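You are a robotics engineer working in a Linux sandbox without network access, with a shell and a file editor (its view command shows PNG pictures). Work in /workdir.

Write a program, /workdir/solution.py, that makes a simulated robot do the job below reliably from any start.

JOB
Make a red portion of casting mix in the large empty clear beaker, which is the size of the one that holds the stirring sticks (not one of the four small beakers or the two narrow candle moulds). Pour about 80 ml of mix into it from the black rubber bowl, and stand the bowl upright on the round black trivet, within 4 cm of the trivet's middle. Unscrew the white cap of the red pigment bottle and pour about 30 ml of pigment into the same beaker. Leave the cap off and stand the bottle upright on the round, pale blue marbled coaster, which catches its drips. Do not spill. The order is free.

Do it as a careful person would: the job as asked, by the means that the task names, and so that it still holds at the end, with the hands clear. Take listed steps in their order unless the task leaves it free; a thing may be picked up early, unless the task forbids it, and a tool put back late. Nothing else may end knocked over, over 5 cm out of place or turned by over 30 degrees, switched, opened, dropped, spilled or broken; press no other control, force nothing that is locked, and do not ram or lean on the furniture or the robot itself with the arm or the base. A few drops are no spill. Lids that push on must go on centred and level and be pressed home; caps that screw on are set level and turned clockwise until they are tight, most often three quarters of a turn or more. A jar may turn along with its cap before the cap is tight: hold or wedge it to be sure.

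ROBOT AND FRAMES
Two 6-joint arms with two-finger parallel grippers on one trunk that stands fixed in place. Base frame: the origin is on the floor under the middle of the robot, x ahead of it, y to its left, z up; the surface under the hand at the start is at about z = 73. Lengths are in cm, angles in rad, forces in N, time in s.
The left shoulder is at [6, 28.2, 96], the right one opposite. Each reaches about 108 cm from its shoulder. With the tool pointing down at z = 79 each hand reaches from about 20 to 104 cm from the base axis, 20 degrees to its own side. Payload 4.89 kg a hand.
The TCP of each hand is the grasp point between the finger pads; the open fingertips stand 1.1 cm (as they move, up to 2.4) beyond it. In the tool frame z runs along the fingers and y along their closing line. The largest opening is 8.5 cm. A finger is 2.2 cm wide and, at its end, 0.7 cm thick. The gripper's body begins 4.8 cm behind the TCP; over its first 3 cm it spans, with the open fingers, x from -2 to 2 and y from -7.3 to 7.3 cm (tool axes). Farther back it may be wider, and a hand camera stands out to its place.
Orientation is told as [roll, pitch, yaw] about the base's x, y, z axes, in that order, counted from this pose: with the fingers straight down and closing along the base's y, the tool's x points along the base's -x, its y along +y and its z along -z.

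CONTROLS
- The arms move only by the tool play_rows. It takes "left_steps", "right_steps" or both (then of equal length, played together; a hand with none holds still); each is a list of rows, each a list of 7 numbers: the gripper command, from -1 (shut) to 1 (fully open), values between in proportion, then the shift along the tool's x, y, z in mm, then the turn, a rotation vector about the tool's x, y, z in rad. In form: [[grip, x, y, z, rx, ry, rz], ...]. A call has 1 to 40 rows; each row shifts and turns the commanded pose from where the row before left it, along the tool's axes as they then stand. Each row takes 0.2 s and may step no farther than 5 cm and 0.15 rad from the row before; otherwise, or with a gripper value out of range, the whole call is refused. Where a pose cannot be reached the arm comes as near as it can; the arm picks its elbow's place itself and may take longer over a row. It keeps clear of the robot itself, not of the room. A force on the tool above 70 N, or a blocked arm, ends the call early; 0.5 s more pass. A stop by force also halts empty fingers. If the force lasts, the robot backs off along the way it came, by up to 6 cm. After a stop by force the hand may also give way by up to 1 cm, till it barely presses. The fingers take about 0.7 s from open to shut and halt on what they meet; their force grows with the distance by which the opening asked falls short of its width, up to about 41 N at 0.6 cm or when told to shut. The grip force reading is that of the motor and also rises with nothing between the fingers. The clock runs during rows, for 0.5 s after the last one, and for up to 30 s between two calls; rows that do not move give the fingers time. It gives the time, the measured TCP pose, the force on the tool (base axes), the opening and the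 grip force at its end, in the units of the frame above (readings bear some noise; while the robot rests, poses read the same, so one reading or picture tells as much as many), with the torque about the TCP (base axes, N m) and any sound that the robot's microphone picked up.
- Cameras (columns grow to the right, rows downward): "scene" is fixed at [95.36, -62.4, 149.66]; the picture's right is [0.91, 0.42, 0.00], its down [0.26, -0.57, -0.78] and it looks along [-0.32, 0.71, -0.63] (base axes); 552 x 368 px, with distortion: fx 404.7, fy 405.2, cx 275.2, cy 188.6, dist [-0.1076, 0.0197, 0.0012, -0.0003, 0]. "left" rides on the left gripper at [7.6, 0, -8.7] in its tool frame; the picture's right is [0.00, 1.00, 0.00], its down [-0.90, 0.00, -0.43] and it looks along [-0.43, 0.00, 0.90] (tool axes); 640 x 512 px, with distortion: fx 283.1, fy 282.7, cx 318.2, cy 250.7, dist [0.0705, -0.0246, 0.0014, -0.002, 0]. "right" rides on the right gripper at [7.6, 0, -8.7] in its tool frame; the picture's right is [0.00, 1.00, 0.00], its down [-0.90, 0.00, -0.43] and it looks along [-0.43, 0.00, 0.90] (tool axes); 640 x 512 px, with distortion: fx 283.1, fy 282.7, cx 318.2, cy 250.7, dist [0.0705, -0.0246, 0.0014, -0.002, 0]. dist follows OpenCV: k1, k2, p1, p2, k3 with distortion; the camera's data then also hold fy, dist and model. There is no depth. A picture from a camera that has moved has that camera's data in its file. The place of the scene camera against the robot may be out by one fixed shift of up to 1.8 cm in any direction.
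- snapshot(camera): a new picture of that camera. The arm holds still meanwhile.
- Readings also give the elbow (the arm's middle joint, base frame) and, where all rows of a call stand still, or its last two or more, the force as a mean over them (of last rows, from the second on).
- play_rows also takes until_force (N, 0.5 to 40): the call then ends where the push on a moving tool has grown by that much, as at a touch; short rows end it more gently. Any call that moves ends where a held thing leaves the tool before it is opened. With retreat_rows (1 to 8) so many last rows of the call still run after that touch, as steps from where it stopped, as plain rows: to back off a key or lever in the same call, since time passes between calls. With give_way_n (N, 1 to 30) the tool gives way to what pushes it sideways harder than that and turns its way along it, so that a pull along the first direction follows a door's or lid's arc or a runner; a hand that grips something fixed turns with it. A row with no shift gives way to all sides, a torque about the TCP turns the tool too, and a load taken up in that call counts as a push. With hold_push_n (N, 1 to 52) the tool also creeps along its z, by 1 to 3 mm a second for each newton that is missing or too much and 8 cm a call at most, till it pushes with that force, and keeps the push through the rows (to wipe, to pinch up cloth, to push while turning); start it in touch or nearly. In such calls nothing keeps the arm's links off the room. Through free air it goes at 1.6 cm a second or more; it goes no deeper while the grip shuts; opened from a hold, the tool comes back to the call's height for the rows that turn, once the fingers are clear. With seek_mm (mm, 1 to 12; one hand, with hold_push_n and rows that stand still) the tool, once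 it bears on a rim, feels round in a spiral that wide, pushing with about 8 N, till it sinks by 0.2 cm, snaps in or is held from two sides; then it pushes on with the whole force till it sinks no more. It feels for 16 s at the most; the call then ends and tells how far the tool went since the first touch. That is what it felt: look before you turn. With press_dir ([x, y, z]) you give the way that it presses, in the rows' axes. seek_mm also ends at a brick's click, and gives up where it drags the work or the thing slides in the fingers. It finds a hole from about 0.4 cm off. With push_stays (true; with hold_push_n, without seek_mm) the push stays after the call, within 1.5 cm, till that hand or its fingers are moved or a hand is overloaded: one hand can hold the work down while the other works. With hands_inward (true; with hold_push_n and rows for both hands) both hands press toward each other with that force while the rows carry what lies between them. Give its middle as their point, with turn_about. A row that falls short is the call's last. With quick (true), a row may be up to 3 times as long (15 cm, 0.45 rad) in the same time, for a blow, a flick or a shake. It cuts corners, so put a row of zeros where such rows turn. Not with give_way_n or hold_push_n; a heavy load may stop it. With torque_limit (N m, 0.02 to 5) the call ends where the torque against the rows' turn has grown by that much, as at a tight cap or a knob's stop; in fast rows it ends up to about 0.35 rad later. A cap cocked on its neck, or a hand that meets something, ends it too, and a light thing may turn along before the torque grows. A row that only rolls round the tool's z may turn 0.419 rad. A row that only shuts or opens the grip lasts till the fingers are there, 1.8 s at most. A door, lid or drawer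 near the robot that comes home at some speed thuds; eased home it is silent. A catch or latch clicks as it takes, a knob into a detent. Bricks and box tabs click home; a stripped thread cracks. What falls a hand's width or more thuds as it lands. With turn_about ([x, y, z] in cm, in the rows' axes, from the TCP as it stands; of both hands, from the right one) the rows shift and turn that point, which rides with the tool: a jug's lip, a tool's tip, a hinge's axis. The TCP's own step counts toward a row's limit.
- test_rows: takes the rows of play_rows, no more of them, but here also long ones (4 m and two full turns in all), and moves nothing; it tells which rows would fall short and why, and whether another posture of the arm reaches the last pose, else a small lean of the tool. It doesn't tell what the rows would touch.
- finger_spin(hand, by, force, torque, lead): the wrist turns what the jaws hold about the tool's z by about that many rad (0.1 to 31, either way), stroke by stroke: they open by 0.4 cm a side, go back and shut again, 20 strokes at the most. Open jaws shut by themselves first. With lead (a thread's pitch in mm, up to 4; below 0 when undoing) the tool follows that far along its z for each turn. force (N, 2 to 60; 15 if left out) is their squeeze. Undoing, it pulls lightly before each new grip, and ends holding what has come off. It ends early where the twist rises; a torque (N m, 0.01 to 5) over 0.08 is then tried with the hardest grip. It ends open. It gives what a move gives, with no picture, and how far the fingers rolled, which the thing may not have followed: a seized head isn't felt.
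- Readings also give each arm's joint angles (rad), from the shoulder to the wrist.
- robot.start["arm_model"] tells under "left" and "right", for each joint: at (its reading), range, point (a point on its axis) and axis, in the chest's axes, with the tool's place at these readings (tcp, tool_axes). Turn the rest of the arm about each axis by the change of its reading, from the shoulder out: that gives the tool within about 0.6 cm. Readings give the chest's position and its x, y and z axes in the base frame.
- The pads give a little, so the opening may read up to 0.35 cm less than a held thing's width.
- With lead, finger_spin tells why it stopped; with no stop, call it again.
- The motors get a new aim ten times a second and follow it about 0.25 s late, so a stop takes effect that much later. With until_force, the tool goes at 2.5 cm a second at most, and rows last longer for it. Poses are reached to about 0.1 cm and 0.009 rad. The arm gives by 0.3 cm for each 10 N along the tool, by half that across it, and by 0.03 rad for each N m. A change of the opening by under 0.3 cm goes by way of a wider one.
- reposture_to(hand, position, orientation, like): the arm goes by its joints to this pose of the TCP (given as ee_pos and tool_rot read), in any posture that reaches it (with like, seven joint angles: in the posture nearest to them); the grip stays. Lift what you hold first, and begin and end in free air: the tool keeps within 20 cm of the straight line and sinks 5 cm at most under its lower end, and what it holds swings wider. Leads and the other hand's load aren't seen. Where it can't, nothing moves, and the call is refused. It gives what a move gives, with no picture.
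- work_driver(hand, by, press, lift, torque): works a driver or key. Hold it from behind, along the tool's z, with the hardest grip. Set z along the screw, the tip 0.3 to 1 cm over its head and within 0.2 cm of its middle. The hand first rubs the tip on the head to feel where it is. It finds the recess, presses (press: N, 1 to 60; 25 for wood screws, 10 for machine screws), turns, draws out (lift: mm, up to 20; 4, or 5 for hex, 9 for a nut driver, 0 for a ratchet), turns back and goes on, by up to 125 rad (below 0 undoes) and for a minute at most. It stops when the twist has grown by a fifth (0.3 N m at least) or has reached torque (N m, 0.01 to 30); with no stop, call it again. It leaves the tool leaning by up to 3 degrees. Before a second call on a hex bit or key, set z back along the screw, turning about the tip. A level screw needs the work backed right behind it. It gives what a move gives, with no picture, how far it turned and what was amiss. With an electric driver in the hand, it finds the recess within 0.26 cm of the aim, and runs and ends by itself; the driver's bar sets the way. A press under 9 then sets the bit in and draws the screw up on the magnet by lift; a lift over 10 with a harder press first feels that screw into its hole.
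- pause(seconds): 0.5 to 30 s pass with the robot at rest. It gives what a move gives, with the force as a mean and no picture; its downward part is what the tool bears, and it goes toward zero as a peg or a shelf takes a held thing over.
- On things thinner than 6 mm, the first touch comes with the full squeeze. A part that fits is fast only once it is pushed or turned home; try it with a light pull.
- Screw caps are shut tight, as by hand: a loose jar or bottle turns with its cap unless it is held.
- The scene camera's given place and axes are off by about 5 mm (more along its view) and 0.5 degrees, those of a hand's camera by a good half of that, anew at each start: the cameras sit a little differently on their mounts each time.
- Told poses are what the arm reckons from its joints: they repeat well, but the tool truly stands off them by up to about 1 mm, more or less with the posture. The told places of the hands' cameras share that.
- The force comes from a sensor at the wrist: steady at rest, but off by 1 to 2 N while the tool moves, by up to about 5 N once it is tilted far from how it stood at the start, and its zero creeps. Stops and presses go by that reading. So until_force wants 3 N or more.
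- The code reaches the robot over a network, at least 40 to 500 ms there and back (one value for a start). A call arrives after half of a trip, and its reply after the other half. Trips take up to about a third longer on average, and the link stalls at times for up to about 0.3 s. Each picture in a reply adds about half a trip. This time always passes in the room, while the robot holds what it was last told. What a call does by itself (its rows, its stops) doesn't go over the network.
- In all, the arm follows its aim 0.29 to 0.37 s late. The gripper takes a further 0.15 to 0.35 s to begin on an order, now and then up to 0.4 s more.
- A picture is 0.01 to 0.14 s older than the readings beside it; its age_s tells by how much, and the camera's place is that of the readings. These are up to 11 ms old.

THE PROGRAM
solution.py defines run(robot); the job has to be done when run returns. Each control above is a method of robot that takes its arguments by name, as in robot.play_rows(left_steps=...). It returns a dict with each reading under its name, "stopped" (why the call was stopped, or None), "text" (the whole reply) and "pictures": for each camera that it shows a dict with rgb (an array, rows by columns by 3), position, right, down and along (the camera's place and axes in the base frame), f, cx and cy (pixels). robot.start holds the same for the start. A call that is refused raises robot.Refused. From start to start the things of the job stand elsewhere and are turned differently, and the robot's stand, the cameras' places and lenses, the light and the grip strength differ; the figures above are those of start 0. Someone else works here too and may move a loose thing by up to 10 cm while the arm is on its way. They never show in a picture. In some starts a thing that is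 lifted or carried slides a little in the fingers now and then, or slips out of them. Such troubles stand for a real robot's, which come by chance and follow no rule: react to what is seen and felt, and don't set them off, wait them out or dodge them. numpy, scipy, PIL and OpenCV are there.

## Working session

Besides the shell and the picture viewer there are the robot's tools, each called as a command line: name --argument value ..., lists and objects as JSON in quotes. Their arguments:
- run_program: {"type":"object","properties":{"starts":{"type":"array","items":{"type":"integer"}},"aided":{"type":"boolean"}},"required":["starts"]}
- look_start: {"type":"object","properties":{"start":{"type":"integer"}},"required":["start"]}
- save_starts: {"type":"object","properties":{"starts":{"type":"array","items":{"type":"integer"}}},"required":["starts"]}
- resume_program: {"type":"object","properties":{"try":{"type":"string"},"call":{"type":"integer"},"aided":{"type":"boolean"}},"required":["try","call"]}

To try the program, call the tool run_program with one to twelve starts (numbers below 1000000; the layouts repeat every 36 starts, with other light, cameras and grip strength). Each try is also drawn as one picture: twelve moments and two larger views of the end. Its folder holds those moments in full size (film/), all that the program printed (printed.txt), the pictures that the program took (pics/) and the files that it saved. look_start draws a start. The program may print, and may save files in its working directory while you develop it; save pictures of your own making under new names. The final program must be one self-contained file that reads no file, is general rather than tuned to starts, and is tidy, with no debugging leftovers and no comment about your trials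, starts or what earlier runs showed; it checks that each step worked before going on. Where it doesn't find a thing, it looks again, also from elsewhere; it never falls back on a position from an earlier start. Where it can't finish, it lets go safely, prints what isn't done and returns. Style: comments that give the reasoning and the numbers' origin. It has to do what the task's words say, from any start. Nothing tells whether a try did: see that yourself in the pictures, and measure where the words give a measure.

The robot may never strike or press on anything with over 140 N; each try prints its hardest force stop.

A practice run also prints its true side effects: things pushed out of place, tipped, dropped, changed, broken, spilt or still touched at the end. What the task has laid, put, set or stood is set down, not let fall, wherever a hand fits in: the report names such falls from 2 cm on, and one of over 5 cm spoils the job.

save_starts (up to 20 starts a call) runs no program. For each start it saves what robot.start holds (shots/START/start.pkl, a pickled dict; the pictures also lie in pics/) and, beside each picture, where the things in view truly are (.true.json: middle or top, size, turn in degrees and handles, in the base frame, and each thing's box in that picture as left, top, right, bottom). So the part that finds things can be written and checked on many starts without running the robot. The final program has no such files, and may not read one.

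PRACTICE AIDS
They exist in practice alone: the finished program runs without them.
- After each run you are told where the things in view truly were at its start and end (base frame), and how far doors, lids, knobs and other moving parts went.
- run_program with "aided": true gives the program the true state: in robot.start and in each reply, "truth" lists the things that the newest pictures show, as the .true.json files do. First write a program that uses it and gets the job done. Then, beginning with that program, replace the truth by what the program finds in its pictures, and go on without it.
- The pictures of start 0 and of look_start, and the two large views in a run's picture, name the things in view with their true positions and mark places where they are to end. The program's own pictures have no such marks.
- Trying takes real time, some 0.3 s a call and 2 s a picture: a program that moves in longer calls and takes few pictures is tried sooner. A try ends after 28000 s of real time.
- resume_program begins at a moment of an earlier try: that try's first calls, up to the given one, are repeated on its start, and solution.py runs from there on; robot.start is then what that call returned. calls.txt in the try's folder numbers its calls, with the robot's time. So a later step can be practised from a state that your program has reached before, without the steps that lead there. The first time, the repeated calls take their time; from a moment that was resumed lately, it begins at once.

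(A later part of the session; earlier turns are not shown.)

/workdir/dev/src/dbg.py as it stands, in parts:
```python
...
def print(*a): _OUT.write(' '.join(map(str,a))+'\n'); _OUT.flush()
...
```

```bash
cd /workdir && sed -n 900,1329p solution.py
```

```text
class Job:
    def __init__(self, robot):
        self.arms, self.planner = Arms(robot), Planner()
        self.places = self.planner.places
        self.cameras = {hand: Camera(np.eye(4)) for hand in HANDS}
        self.held = {}                                      # hand -> (load, the tool's pose in its frame)
        self.poured = {BOWL.name: 0.0, BOTTLE.name: 0.0}    # ml from each vessel
        self.level = 0.0                                    # ml in the beaker
        self.stood = set()                                  # the vessels that have been set down on their rest

    # -- looking

    def look(self, hand):
        view = View(self.arms.robot.snapshot(camera=hand)["pictures"][hand], self.cameras[hand])
        for part in finger_parts(self.arms.width(hand)):
            view.hide(moved(self.arms.pose(hand), part))
        return view

    def look_past_load(self, hand):
        view = self.look(hand)
        if hand in self.held:
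            load, grasp = self.held[hand]
            view.hide(moved(self.arms.pose(hand) @ inv(grasp), rings(np.vstack(SHAPES[load.name]))), 4)
        return view

    def survey(self):
        """Looks the whole bench over with both hands, and notes where everything stands."""
        views = []
        for stops in SURVEYS:
            self.arms.opening = dict.fromkeys(HANDS, WIDEST)
            for x, y, heading in stops:
                self.both({hand: shift(x, y * side, 105) @ turn(heading * side * Z) @ pitched(90)
                           for hand, side in SIDE.items()})
                views += [self.look(hand) for hand in HANDS]
            self.both(PARKED)
            missing = self.take_stock(Chart(views, (12, -75), (122, 75), 0.3))
            if not missing:
                return
        raise Lost(f"the {missing[0]} is nowhere to be seen standing")

    def take_stock(self, chart):
        """Finds the job's things and the clutter on the chart. Returns the names of those not found."""
        if not self.places:
            calibrate(chart, self.cameras.values())
        bottle = BOTTLE.name if BOTTLE.name in self.places else CAPPED.name
        found = {}
        for name in ("bowl", bottle, "beaker", "trivet", "coaster"):
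            last = self.places.get(name)
            on_top = found.get({"trivet": "bowl", "coaster": bottle}.get(name))
            if last is not None and on_top is not None and apart(on_top, last) < 4:
                found[name] = last    # mostly hidden, and it was looked at just before it was covered
            elif last is not None:
                found[name] = track(chart.views, name, last)
            if found.get(name) is None:
                found[name] = search(chart, name)
        missing = [name for name, place in found.items() if place is None]
        if not missing:
            self.places.update(found)
            self.places[BOTTLE.name if is_open(chart.views, found[bottle]) else CAPPED.name] = self.places.pop(bottle)
            # The scale's pan is hidden under the bowl at first.
            self.places.setdefault("scale", shift(*found["bowl"][:2, 3], TABLE))
            known = np.array([self.planner.post(name) for name in self.places if name != "scale"])
            self.planner.clutter = [post for post in find_clutter(chart)
                                    if (norm(known[:, :2] - post[:2]) > known[:, 2]).all()]
        return missing

    def in_place(self, name, view, least=SURE):
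        """Whether a thing stands where it was last seen; if so, its place is refined."""
        place = confirm(view, name, self.places[name], least)
        if place is not None:
            self.places[name] = place
        return place is not None

    def approach(self, hand, name, frame, tool):
        """Takes the hand to a pose in a thing's frame, and returns that frame as it is seen from there.

        The thing may have been moved meanwhile, so the hand looks from higher up before it comes down."""
        goal, close = frame @ tool, (name,) if name != "beaker" else ()
        back = (moved(goal, CAMERA) - frame[:3, 3]) * [1, 1, 0]

        def looks(floor, *stands):
            """Views from those stands (cm back from the goal, degrees to the side) that the arm has room for."""
            for distance, degrees in stands:
                pose = shift(*moved(turn(degrees * Z), distance * back / norm(back))) @ goal
                with contextlib.suppress(Blocked):
                    self.travel(hand, self.planner.raised(hand, pose, self.load(hand), floor), close)
                    yield self.look_past_load(hand)

        first = next(looks(ALOFT, (7, 0), (7, 60), (7, -60), (3, 0), (0, 0)), None)
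        if first is None:
            raise Blocked(f"there is no room to look at the {name}")
        if self.in_place(name, first):
            self.travel(hand, goal, close)
            if self.in_place(name, self.look_past_load(hand)):
                return shift(*(self.places[name] - frame)[:2, 3]) @ frame
        around = looks(ALOFT + 7, (14, -50), (14, 50), (14, 0), (12, -100), (12, 100), (0, 0))
        views = list(itertools.islice(around, 3))
        place = track(views, name, self.places[name]) if views else None
        if place is None:
            raise Failed(f"the {name} is not where it stood")
        self.places[name] = place
        if apart(place, frame) > STILL:
            raise Moved(f"the {name} keeps being moved")
        self.travel(hand, goal, close)
        return shift(*(place - frame)[:2, 3]) @ frame

    def regauge(self, hand, *others):
        """Looks how the load lies in the fingers, where it settles and may slide. Returns whether it was seen."""
        load, grasp = self.held[hand]
        if self.arms.width(hand) < EMPTY:
            raise Failed(f"the {load.name} has slipped out of the fingers")
        grasp = in_hand([self.look(hand), *others], load.name, self.arms.pose(hand), grasp)
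        if grasp is not None:
            self.held[hand] = load, grasp
        return grasp is not None

    def check_hold(self, hand, *others):
        seen, (load, grasp) = self.regauge(hand, *others), self.held[hand]
        # The pads overlap what they hold by some 2.5 cm; with half of that gone, it had better be taken anew.
        if not (seen and self.arms.grips(hand, load) and norm((grasp - load.grasps[0])[:3, 3]) < 1.3):
            raise Failed(f"the {load.name} lies badly in the fingers")

    def forget_dropped(self):
        self.arms.wait(1)    # for jaws that have lost their load to shut
        self.held = {hand: hold for hand, hold in self.held.items() if self.arms.width(hand) >= EMPTY}

    # -- getting about

    def both(self, goals):
        self.arms.follow({hand: steps(leg(self.arms.pose(hand), goals[hand]), FAST) for hand in HANDS}, settle=1)

    def load(self, hand):
        return load_balls(*self.held[hand]) if hand in self.held else None

    def travel(self, hand, goal, close=()):
        pace = FAST
        if hand in self.held:
            pace, close = CARRYING, (*close, self.held[hand][0].name)
        legs, = feasible(self.planner.route(hand, self.arms.pose(hand), goal, self.arms.width(hand), self.load(hand),
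                                            close, self.arms.balls(OTHER[hand])), f"move the {hand} arm")
        self.arms.follow({hand: [pose for way in legs for pose in steps(way, pace)]})

    def park(self, hand):
        if norm((self.arms.pose(hand) - PARKED[hand])[:3, 3]) > 2:
            self.travel(hand, PARKED[hand])

    # -- taking and putting

    def choose_grasp(self, load, place, pour=False):
        """The way to take a load, pour from it and put it down at the place: (worth, hand, grasp)."""
        options = []
        for rank, grasp in enumerate(load.grasps):
            for hand in HANDS:
                worths = [self.planner.stand(hand, load, grasp, at)[0] for at in (self.places[load.name], place)]
                if pour and min(worths) > 0:
                    worths.append(self.planner.pouring(hand, load, grasp)[0])
                options.append((min(worths) + 0.05 * np.mean(worths) - 0.05 * rank, hand, grasp))
            if best(options)[0] > 2.5:
                break
        return best(options)

    def seize(self, hand, load, frame, grasp):
        """Shuts the jaws on a standing thing. Returns its frame as it was seen."""
        self.park(OTHER[hand])
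        self.arms.opening[hand] = load.opening
        frame = self.approach(hand, load.name, frame, WAY_IN @ grasp)
        self.arms.move(hand, frame @ WAY_IN @ grasp, frame @ grasp, until_force=BUMP)
        self.arms.jaws(hand, 0)
        if not self.arms.grips(hand, load):
            raise Failed(f"the jaws missed the {load.name}")
        return frame

    def release(self, hand, load, frame):
        self.arms.jaws(hand, load.opening)
        self.arms.move(hand, frame @ WAY_IN @ inv(frame) @ self.arms.pose(hand))

    @again_if_moved
    def pick(self, hand, load, grasp):
        """Takes a thing and raises it gently to carrying height, with an eye on the hold all the way."""
        frame, = feasible(self.planner.stand(hand, load, grasp, self.places[load.name]), f"take the {load.name}")
        self.places[load.name] = frame = self.seize(hand, load, frame, grasp)
        self.held[hand] = as_taken = replace(load, grasps=[grasp]), grasp
        way = leg(frame @ grasp, self.planner.raised(hand, frame @ grasp, self.load(hand), ALOFT))
        try:
            for part in np.linspace(0, 1, 7)[1:]:    # a look every 2.5 to 3 cm, about as far as it could slide
                self.arms.move(hand, way(part), pace=LIFTING)
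                self.check_hold(hand)
        except Failed:
            self.forget_dropped()
            if hand in self.held:    # a bad hold bears no carrying, so it goes back down the way it came
                self.held[hand] = as_taken
                self.set_down(hand, frame)
            raise

    def set_down(self, hand, frame, sure=False):
        """Lowers the load until what is under it bears it, and lets go. Unless its hold is sure, it may hang lower."""
        load, grasp = self.held[hand]
        height = min(2 if sure else 6, (self.arms.pose(hand) - frame @ grasp)[2, 3])
        self.arms.move(hand, shift(z=height) @ frame @ grasp, until_force=BUMP)
        if not self.arms.feel(hand, -height - 2):
            raise Failed(f"nothing was felt under the {load.name}")
        del self.held[hand]
        self.places[load.name] = frame
        self.release(hand, load, frame)

    def put_at(self, hand, place):
        load, grasp = self.held[hand]
        frame, = feasible(self.planner.stand(hand, load, grasp, place), f"put the {load.name} down")
        self.travel(hand, frame @ WAY_IN @ grasp)
        self.regauge(hand)
        self.set_down(hand, frame)

    @again_if_moved
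    def put_on_rest(self, hand):
        vessel, grasp = self.held[hand]
        frame, = feasible(self.planner.stand(hand, vessel, grasp, self.planner.top(vessel.rest)),
                          f"reach the {vessel.rest}")
        frame = self.approach(hand, vessel.rest, frame, shift(z=1) @ WAY_IN @ grasp)
        self.set_down(hand, frame, sure=self.regauge(hand))

    # -- pouring

    def lacking(self, vessel):
        """By how many degrees of tilt its portion falls short. Under half a degree is none: the arm is no finer."""
        degrees = (vessel.portion - self.poured[vessel.name]) / vessel.ml_per_degree
        return degrees if degrees > 0.5 else 0

    def tilt(self, hand, frame):
        axis = (inv(frame) @ self.arms.pose(hand) @ inv(self.held[hand][1]))[:3, 2]
        return np.degrees(np.arctan2(axis[0], axis[2]))

    def tip(self, hand, frame, degrees, per_row):
        (vessel, grasp), first = self.held[hand], self.tilt(hand, frame)
        poses = [frame @ tilted(vessel, angle) @ grasp
                 for angle in np.linspace(first, degrees, int(abs(degrees - first) / per_row) + 2)]
        self.arms.follow({hand: steps(leg(self.arms.pose(hand), poses[0]), CAREFUL) + poses[1:]})

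    def gauge(self, watcher, name, trust=1.0):
        """Checks that the beaker is still there, and books its level to the named vessel. Returns the view."""
        self.arms.wait(1.5)    # for the last drops to fall and the surface to calm
        view = self.look(watcher)
        # Its place is kept as it is: under a filled beaker, the shadow can pass for the foot.
        if confirm(view, "beaker", self.places["beaker"], LIKELY) is None:
            raise Moved("the beaker keeps being moved")
        level = read_level(view, self.places["beaker"], self.level) if self.level else None
        if level is not None:
            surplus = trust * (level - self.level)
            self.level += surplus
            if self.poured[name]:    # else this is the level that its portion counts from
                self.poured[name] += surplus
        return view

    def measure_out(self, hand, frame):
        """Tips the vessel in a few dips, each a little farther, and has the other hand read the level between."""
        vessel, _ = self.held[hand]
        name, brink, rate = vessel.name, vessel.onset - BRINK, vessel.ml_per_degree
        self.tip(hand, frame, brink, 3.0)
        self.check_hold(hand, self.gauge(OTHER[hand], name))
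        # Until something has run, the tilt is known to 3 degrees only. So the first dip stops 4 degrees
        # short of the portion, and the next ones feel their way by 1.5 degrees.
        degrees, running = vessel.onset + min(self.poured[name] / rate, vessel.portion / rate - 4 - 1.5), False
        for _ in range(10):
            lacking, before = self.lacking(vessel), self.level
            if not lacking:
                return
            farther = lacking if running else max(lacking - 4, 1.5)
            degrees += farther
            self.tip(hand, frame, degrees, 0.7)
            # This reckoning stands if the level cannot be read.
            self.poured[name] += farther * rate
            self.level += farther * rate
            self.arms.wait(2.5)    # by then the stream has stopped
            self.tip(hand, frame, brink, 2.0)
            # Glare can shift the level by a pixel, or 3 ml; for a small top-up the reckoning is as good as that.
            view = self.gauge(OTHER[hand], name, trust=0.5 if farther < 1.5 else 1.0)
            running = running or self.level > before + 4
            # If it has swung back in the fingers, the level may fall short for that; once made up for is enough.
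            believed = self.tilt(hand, frame)
            self.check_hold(hand, view)
            degrees -= max(0, believed - self.tilt(hand, frame))
        raise Failed(f"too little runs out of the {name}")

    @again_if_moved
    def pour(self, hand):
        (vessel, grasp), watcher = self.held[hand], OTHER[hand]
        frame, seat = feasible(self.planner.pouring(hand, vessel, grasp), "pour")
        self.park(watcher)
        self.travel(hand, frame @ tilted(vessel, 0) @ grasp, ("beaker",))
        frame[:3, 3] = self.approach(watcher, "beaker", seat, WATCHING)[:3, 3]
        self.check_hold(hand)
        try:
            self.measure_out(hand, frame)
        finally:
            self.tip(hand, frame, 0, 3.0)
        self.park(watcher)

    def serve(self, vessel):
        pour = self.lacking(vessel) > 0
        hand, grasp = feasible(self.choose_grasp(vessel, self.planner.top(vessel.rest), pour),
                               f"handle the {vessel.name}")
        self.pick(hand, vessel, grasp)
        if pour:
            self.pour(hand)
        self.put_on_rest(hand)
        self.stood.add(vessel.name)

    # -- the cap

    def make_room(self):
        """Stands the bottle on a barer spot if two hands have too little room where it is."""
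        here = self.planner.uncapping(self.places[CAPPED.name])[0]
        if here > 1.5:
            return
        options = [(here + 0.5, None, None, None)]
        for spot in self.planner.free_spots(CAPPED.name)[:8]:
            worth, hand, grasp = self.choose_grasp(CAPPED, spot)
            options.append((min(worth + 1, self.planner.uncapping(spot)[0]), hand, grasp, spot))
            if options[-1][0] > 2.5:
                break
        _, hand, grasp, spot = best(options)
        if hand:
            self.pick(hand, CAPPED, grasp)
            self.put_at(hand, spot)

    def unscrew(self, hand, frame):
        """Turns the cap stroke by stroke, until it follows a light pull."""
        self.arms.opening[hand] = CAP.opening
        self.travel(hand, shift(z=12) @ frame @ turn(-STROKE * Z) @ CAP_GRASP)
        # The holding fingers may have shifted the bottle, and a hand off the axis binds the thread.
        if not self.in_place(CAPPED.name, self.look(hand), LIKELY):
            raise Failed("the cap is not to be seen")
        frame[:3, 3] = self.places[CAPPED.name][:3, 3]
        back, forth = (frame @ turn(degrees * Z) @ CAP_GRASP for degrees in (-STROKE, STROKE))
        self.arms.move(hand, shift(z=3) @ back)
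        self.arms.move(hand, back, until_force=BUMP)
        for _ in range(18):    # three full turns
            self.arms.jaws(hand, 0)
            if not self.arms.grips(hand, CAP):
                raise Failed("the jaws missed the cap")
            self.arms.follow({hand: steps(leg(back, forth), FAST)}, start=back, settle=0)
            if not self.arms.feel(hand, 2.5) and self.arms.grips(hand, CAP):
                self.held[hand] = CAP, CAP.grasps[0]
                self.places[BOTTLE.name] = self.places.pop(CAPPED.name)
                return
            self.arms.jaws(hand, CAP.opening)
            self.arms.move(hand, back, pace=FAST, settle=0)
        raise Failed("the cap does not come off")

    def lay_cap(self, hand):
        frame, = feasible(self.planner.cap_spot(hand), "lay the cap down")
        self.travel(hand, shift(z=3) @ frame @ CAP.grasps[0])
        self.set_down(hand, frame, sure=True)

    @again_if_moved
    def uncap(self):
        self.make_room()
        holder, frame, turned = feasible(self.planner.uncapping(self.places[CAPPED.name]), "unscrew the cap")
        hand = OTHER[holder]
        frame = self.seize(holder, CAPPED, frame, STEADYING)
        self.unscrew(hand, turned)
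        self.rise(hand)
        self.park(hand)
        self.release(holder, CAPPED, frame)
        self.park(holder)
        self.lay_cap(hand)

    # -- the whole

    def rise(self, hand):
        self.arms.move(hand, self.planner.raised(hand, self.arms.pose(hand), self.load(hand), TABLE + 20))

    def clear_away(self):
        """Takes both hands out of the way, the upper one first. What a setback has left in them is put down."""
        self.forget_dropped()
        for hand in sorted(HANDS, key=lambda hand: -self.arms.pose(hand)[2, 3]):
            load, _ = self.held.get(hand, (None, None))
            if load is None and self.arms.opening[hand] == 0:
                self.arms.jaws(hand, min(WIDEST, self.arms.width(hand) + 2))
            self.rise(hand)
            if not isinstance(load, Vessel):    # parking would tip it
                self.park(hand)
        for hand, (load, _) in list(self.held.items()):
            if load is CAP:
                self.lay_cap(hand)
            else:
                self.put_at(hand, self.places[load.name])
            self.park(hand)

    def at_rest(self, vessel):
        return (vessel.name in self.stood and vessel.name in self.places
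                and apart(self.places[vessel.name], self.places[vessel.rest]) <= vessel.leeway)

    def to_do(self):
        """What is left of the job, as (words, step). The bowl goes first: it stands in the way at the bottle."""
        left = []
        for vessel in (BOWL, BOTTLE):
            if vessel is BOTTLE and vessel.name not in self.places:
                left.append(("unscrew the cap", self.uncap))
            serve = functools.partial(self.serve, vessel)
            if self.lacking(vessel):
                left.append((f"pour {vessel.portion - self.poured[vessel.name]:.0f} ml from the {vessel.name}", serve))
            if not self.at_rest(vessel):
                left.append((f"stand the {vessel.name} on the {vessel.rest}", serve))
        return left


def run(robot):
    job, setbacks, searches = Job(robot), (Failed, robot.Refused), 0
    # Each round begins with a fresh look, which is also the check of the round before. Four do if all goes well.
    for _ in range(12):
        try:
            job.clear_away()
            job.survey()
            if not job.to_do():
                print("Done, with {bowl:.0f} ml of mix and {bottle:.0f} ml of pigment.".format(**job.poured))
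                return
            _, step = job.to_do()[0]
            step()
        except setbacks as reason:
            print(f"Setback: {reason}")
            job.planner.chance += 0.06
            searches = searches + 1 if isinstance(reason, Lost) else 0
            if searches == 3:    # what so many searches in a row miss has toppled or is gone
                break
    with contextlib.suppress(*setbacks):
        job.clear_away()
    for words, _ in job.to_do():
        print(f"Not done: {words}")
```

```bash
cd /workdir && ls runs/029_start345/pics | sed -n 30,70p | tr '\n' ' '; python - <<'E'
import cv2,glob,numpy as np
fs=sorted(glob.glob('runs/029_start345/pics/04[0-9]_left.png'))
print(fs)
ims=[]
for f in fs[-3:]:
    im=cv2.imread(f).astype(np.float32)/255
    im=(im**0.5*255).astype(np.uint8)
    cv2.putText(im,f[-12:],(5,20),0,0.7,(0,255,255),2)
    ims.append(im)
fs2=sorted(glob.glob('runs/031_start345/pics/*_left.png'))
print(fs2)
ims2=[]
for f in fs2[:3]:
    im=cv2.imread(f).astype(np.float32)/255
    im=(im**0.5*255).astype(np.uint8)
    cv2.putText(im,'replay '+f[-12:],(5,20),0,0.7,(0,255,255),2)
    ims2.append(im)
cv2.imwrite('dev/m3.png',np.vstack([np.hstack(ims),np.hstack(ims2)]))
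E
```

```text
027_right.png 030_left.json 030_left.png 031_right.json 031_right.png 035_left.json 035_left.png 037_left.json 037_left.png 042_left.json 042_left.png 045_left.json 045_left.png 047_left.json 047_left.png 059_left.json 059_left.png 060_right.json 060_right.png 063_left.json 063_left.png 064_right.json 064_right.png 066_left.json 066_left.png 067_right.json 067_right.png 070_left.json 070_left.png 071_right.json 071_right.png 073_left.json 073_left.png 074_right.json 074_right.png 077_left.json 077_left.png 078_right.json 078_right.png 080_left.json 080_left.png ['runs/029_start345/pics/042_left.png', 'runs/029_start345/pics/045_left.png', 'runs/029_start345/pics/047_left.png']
['runs/031_start345/pics/045_left.png', 'runs/031_start345/pics/047_left.png', 'runs/031_start345/pics/049_left.png', 'runs/031_start345/pics/051_left.png']
```

View /workdir/dev/m3.png

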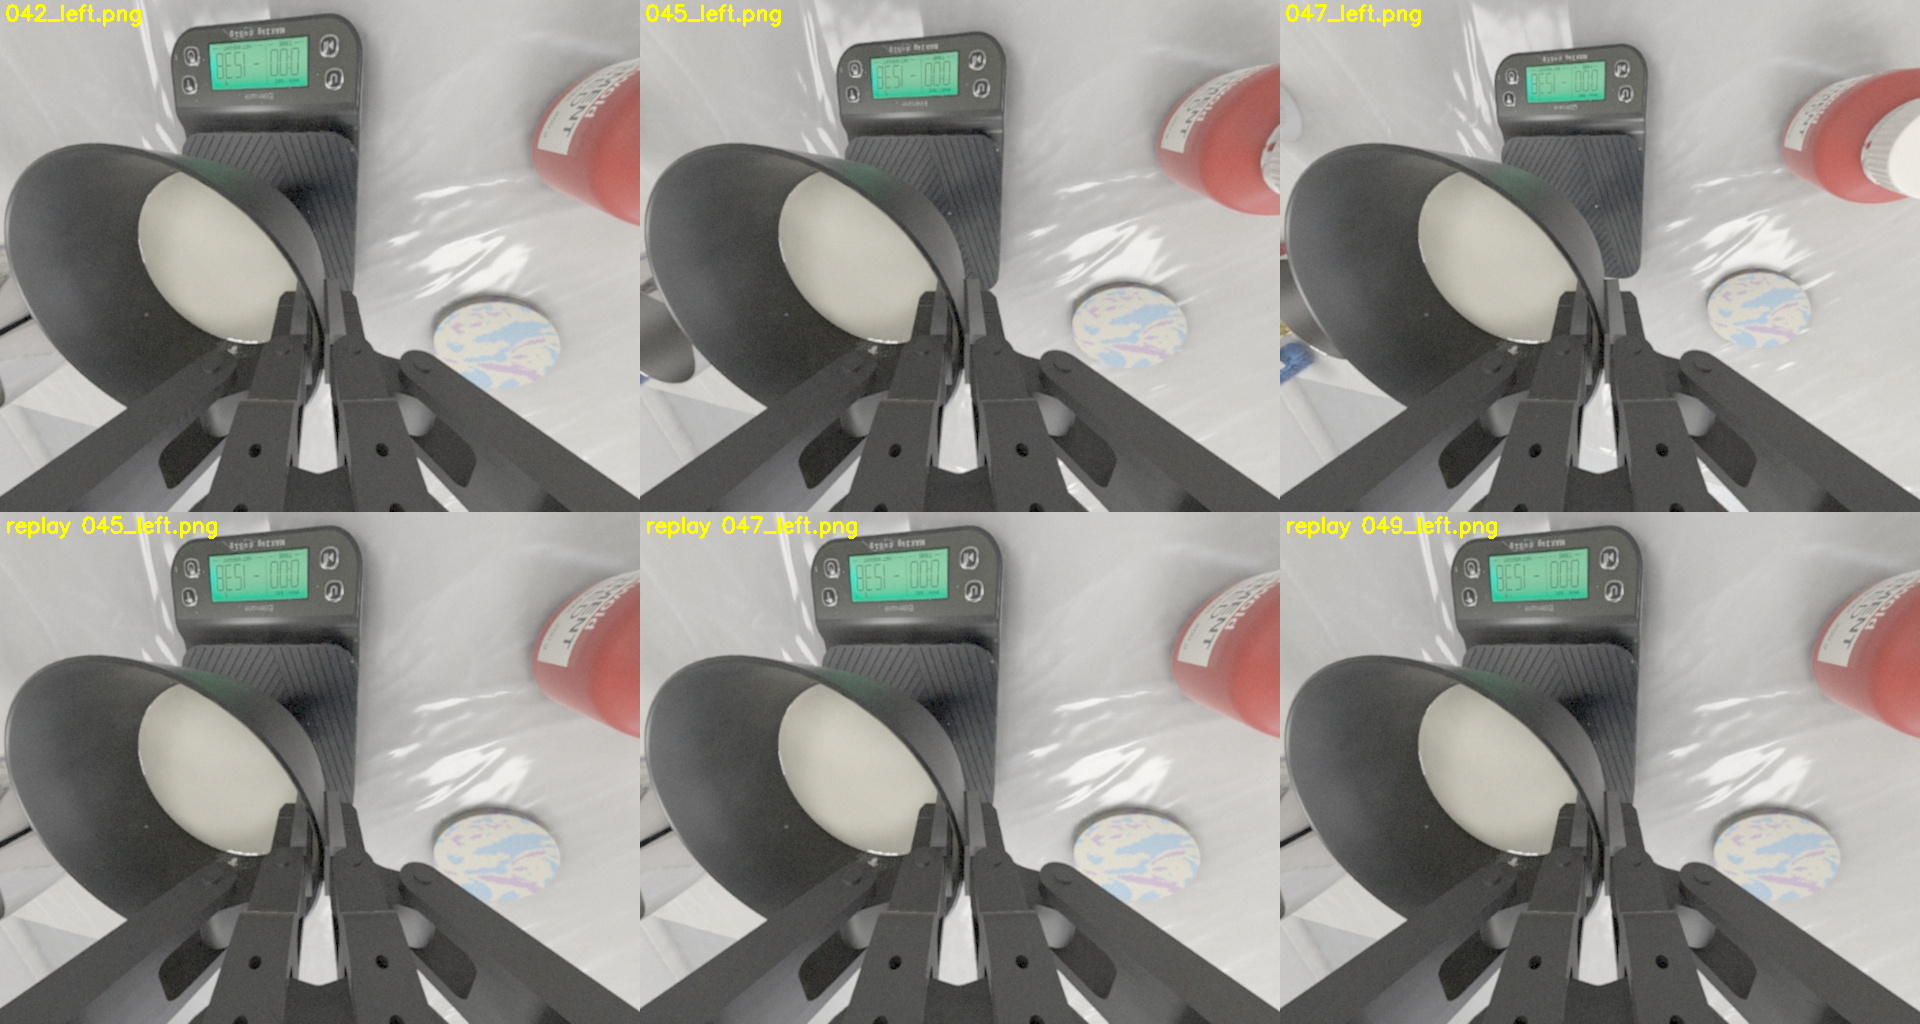

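```bash
cd /workdir && python - <<'E'
import cv2,numpy as np
g=lambda n: cv2.GaussianBlur(np.log(cv2.imread(f'runs/029_start345/pics/{n}_left.png',0).astype(np.float32)+20),(0,0),1)
a=g('042')
for name,(x0,y0,x1,y1) in {'mix edge and near rim':(120,165,250,330),'finger links':(230,395,290,480),'finger joint':(385,345,445,400)}.items():
    for n in ('045','047'):
        r=cv2.matchTemplate(g(n)[y0-12:y1+12,x0-12:x1+12],a[y0:y1,x0:x1],cv2.TM_CCOEFF_NORMED)
        _,m,_,p=cv2.minMaxLoc(r); print(name,n,'shift px',p[0]-12,p[1]-12,'match %.2f'%m)
E
for d in runs/029_start*; do cmp -s $d/solution.py solution.py && echo -n "same file  "; echo "$d: $(grep -c Setback $d/printed.txt) setbacks; $(tail -1 $d/printed.txt)"; done; grep -nE "open\(|imread|imwrite|pickle|truth" solution.py
```

```text
mix edge and near rim 045 shift px 0 0 match 1.00
mix edge and near rim 047 shift px 0 0 match 1.00
finger links 045 shift px 0 0 match 0.98
finger links 047 shift px 0 0 match 0.98
finger joint 045 shift px 0 0 match 1.00
finger joint 047 shift px 0 0 match 1.00
same file  runs/029_start324: 0 setbacks; Done, with 79 ml of mix and 32 ml of pigment.
same file  runs/029_start327: 0 setbacks; Done, with 78 ml of mix and 31 ml of pigment.
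same file  runs/029_start330: 0 setbacks; Done, with 81 ml of mix and 30 ml of pigment.
same file  runs/029_start333: 0 setbacks; Done, with 79 ml of mix and 32 ml of pigment.
same file  runs/029_start336: 0 setbacks; Done, with 79 ml of mix and 28 ml of pigment.
same file  runs/029_start339: 0 setbacks; Done, with 79 ml of mix and 30 ml of pigment.
same file  runs/029_start342: 0 setbacks; Done, with 81 ml of mix and 32 ml of pigment.
same file  runs/029_start345: 4 setbacks; Not done: stand the bottle on the coaster
same file  runs/029_start348: 0 setbacks; Done, with 78 ml of mix and 29 ml of pigment.
same file  runs/029_start351: 0 setbacks; Done, with 82 ml of mix and 29 ml of pigment.
same file  runs/029_start354: 0 setbacks; Done, with 79 ml of mix and 30 ml of pigment.
same file  runs/029_start357: 0 setbacks; Done, with 81 ml of mix and 29 ml of pigment.
416:def is_open(views, place):
960:            self.places[BOTTLE.name if is_open(chart.views, found[bottle]) else CAPPED.name] = self.places.pop(bottle)
```

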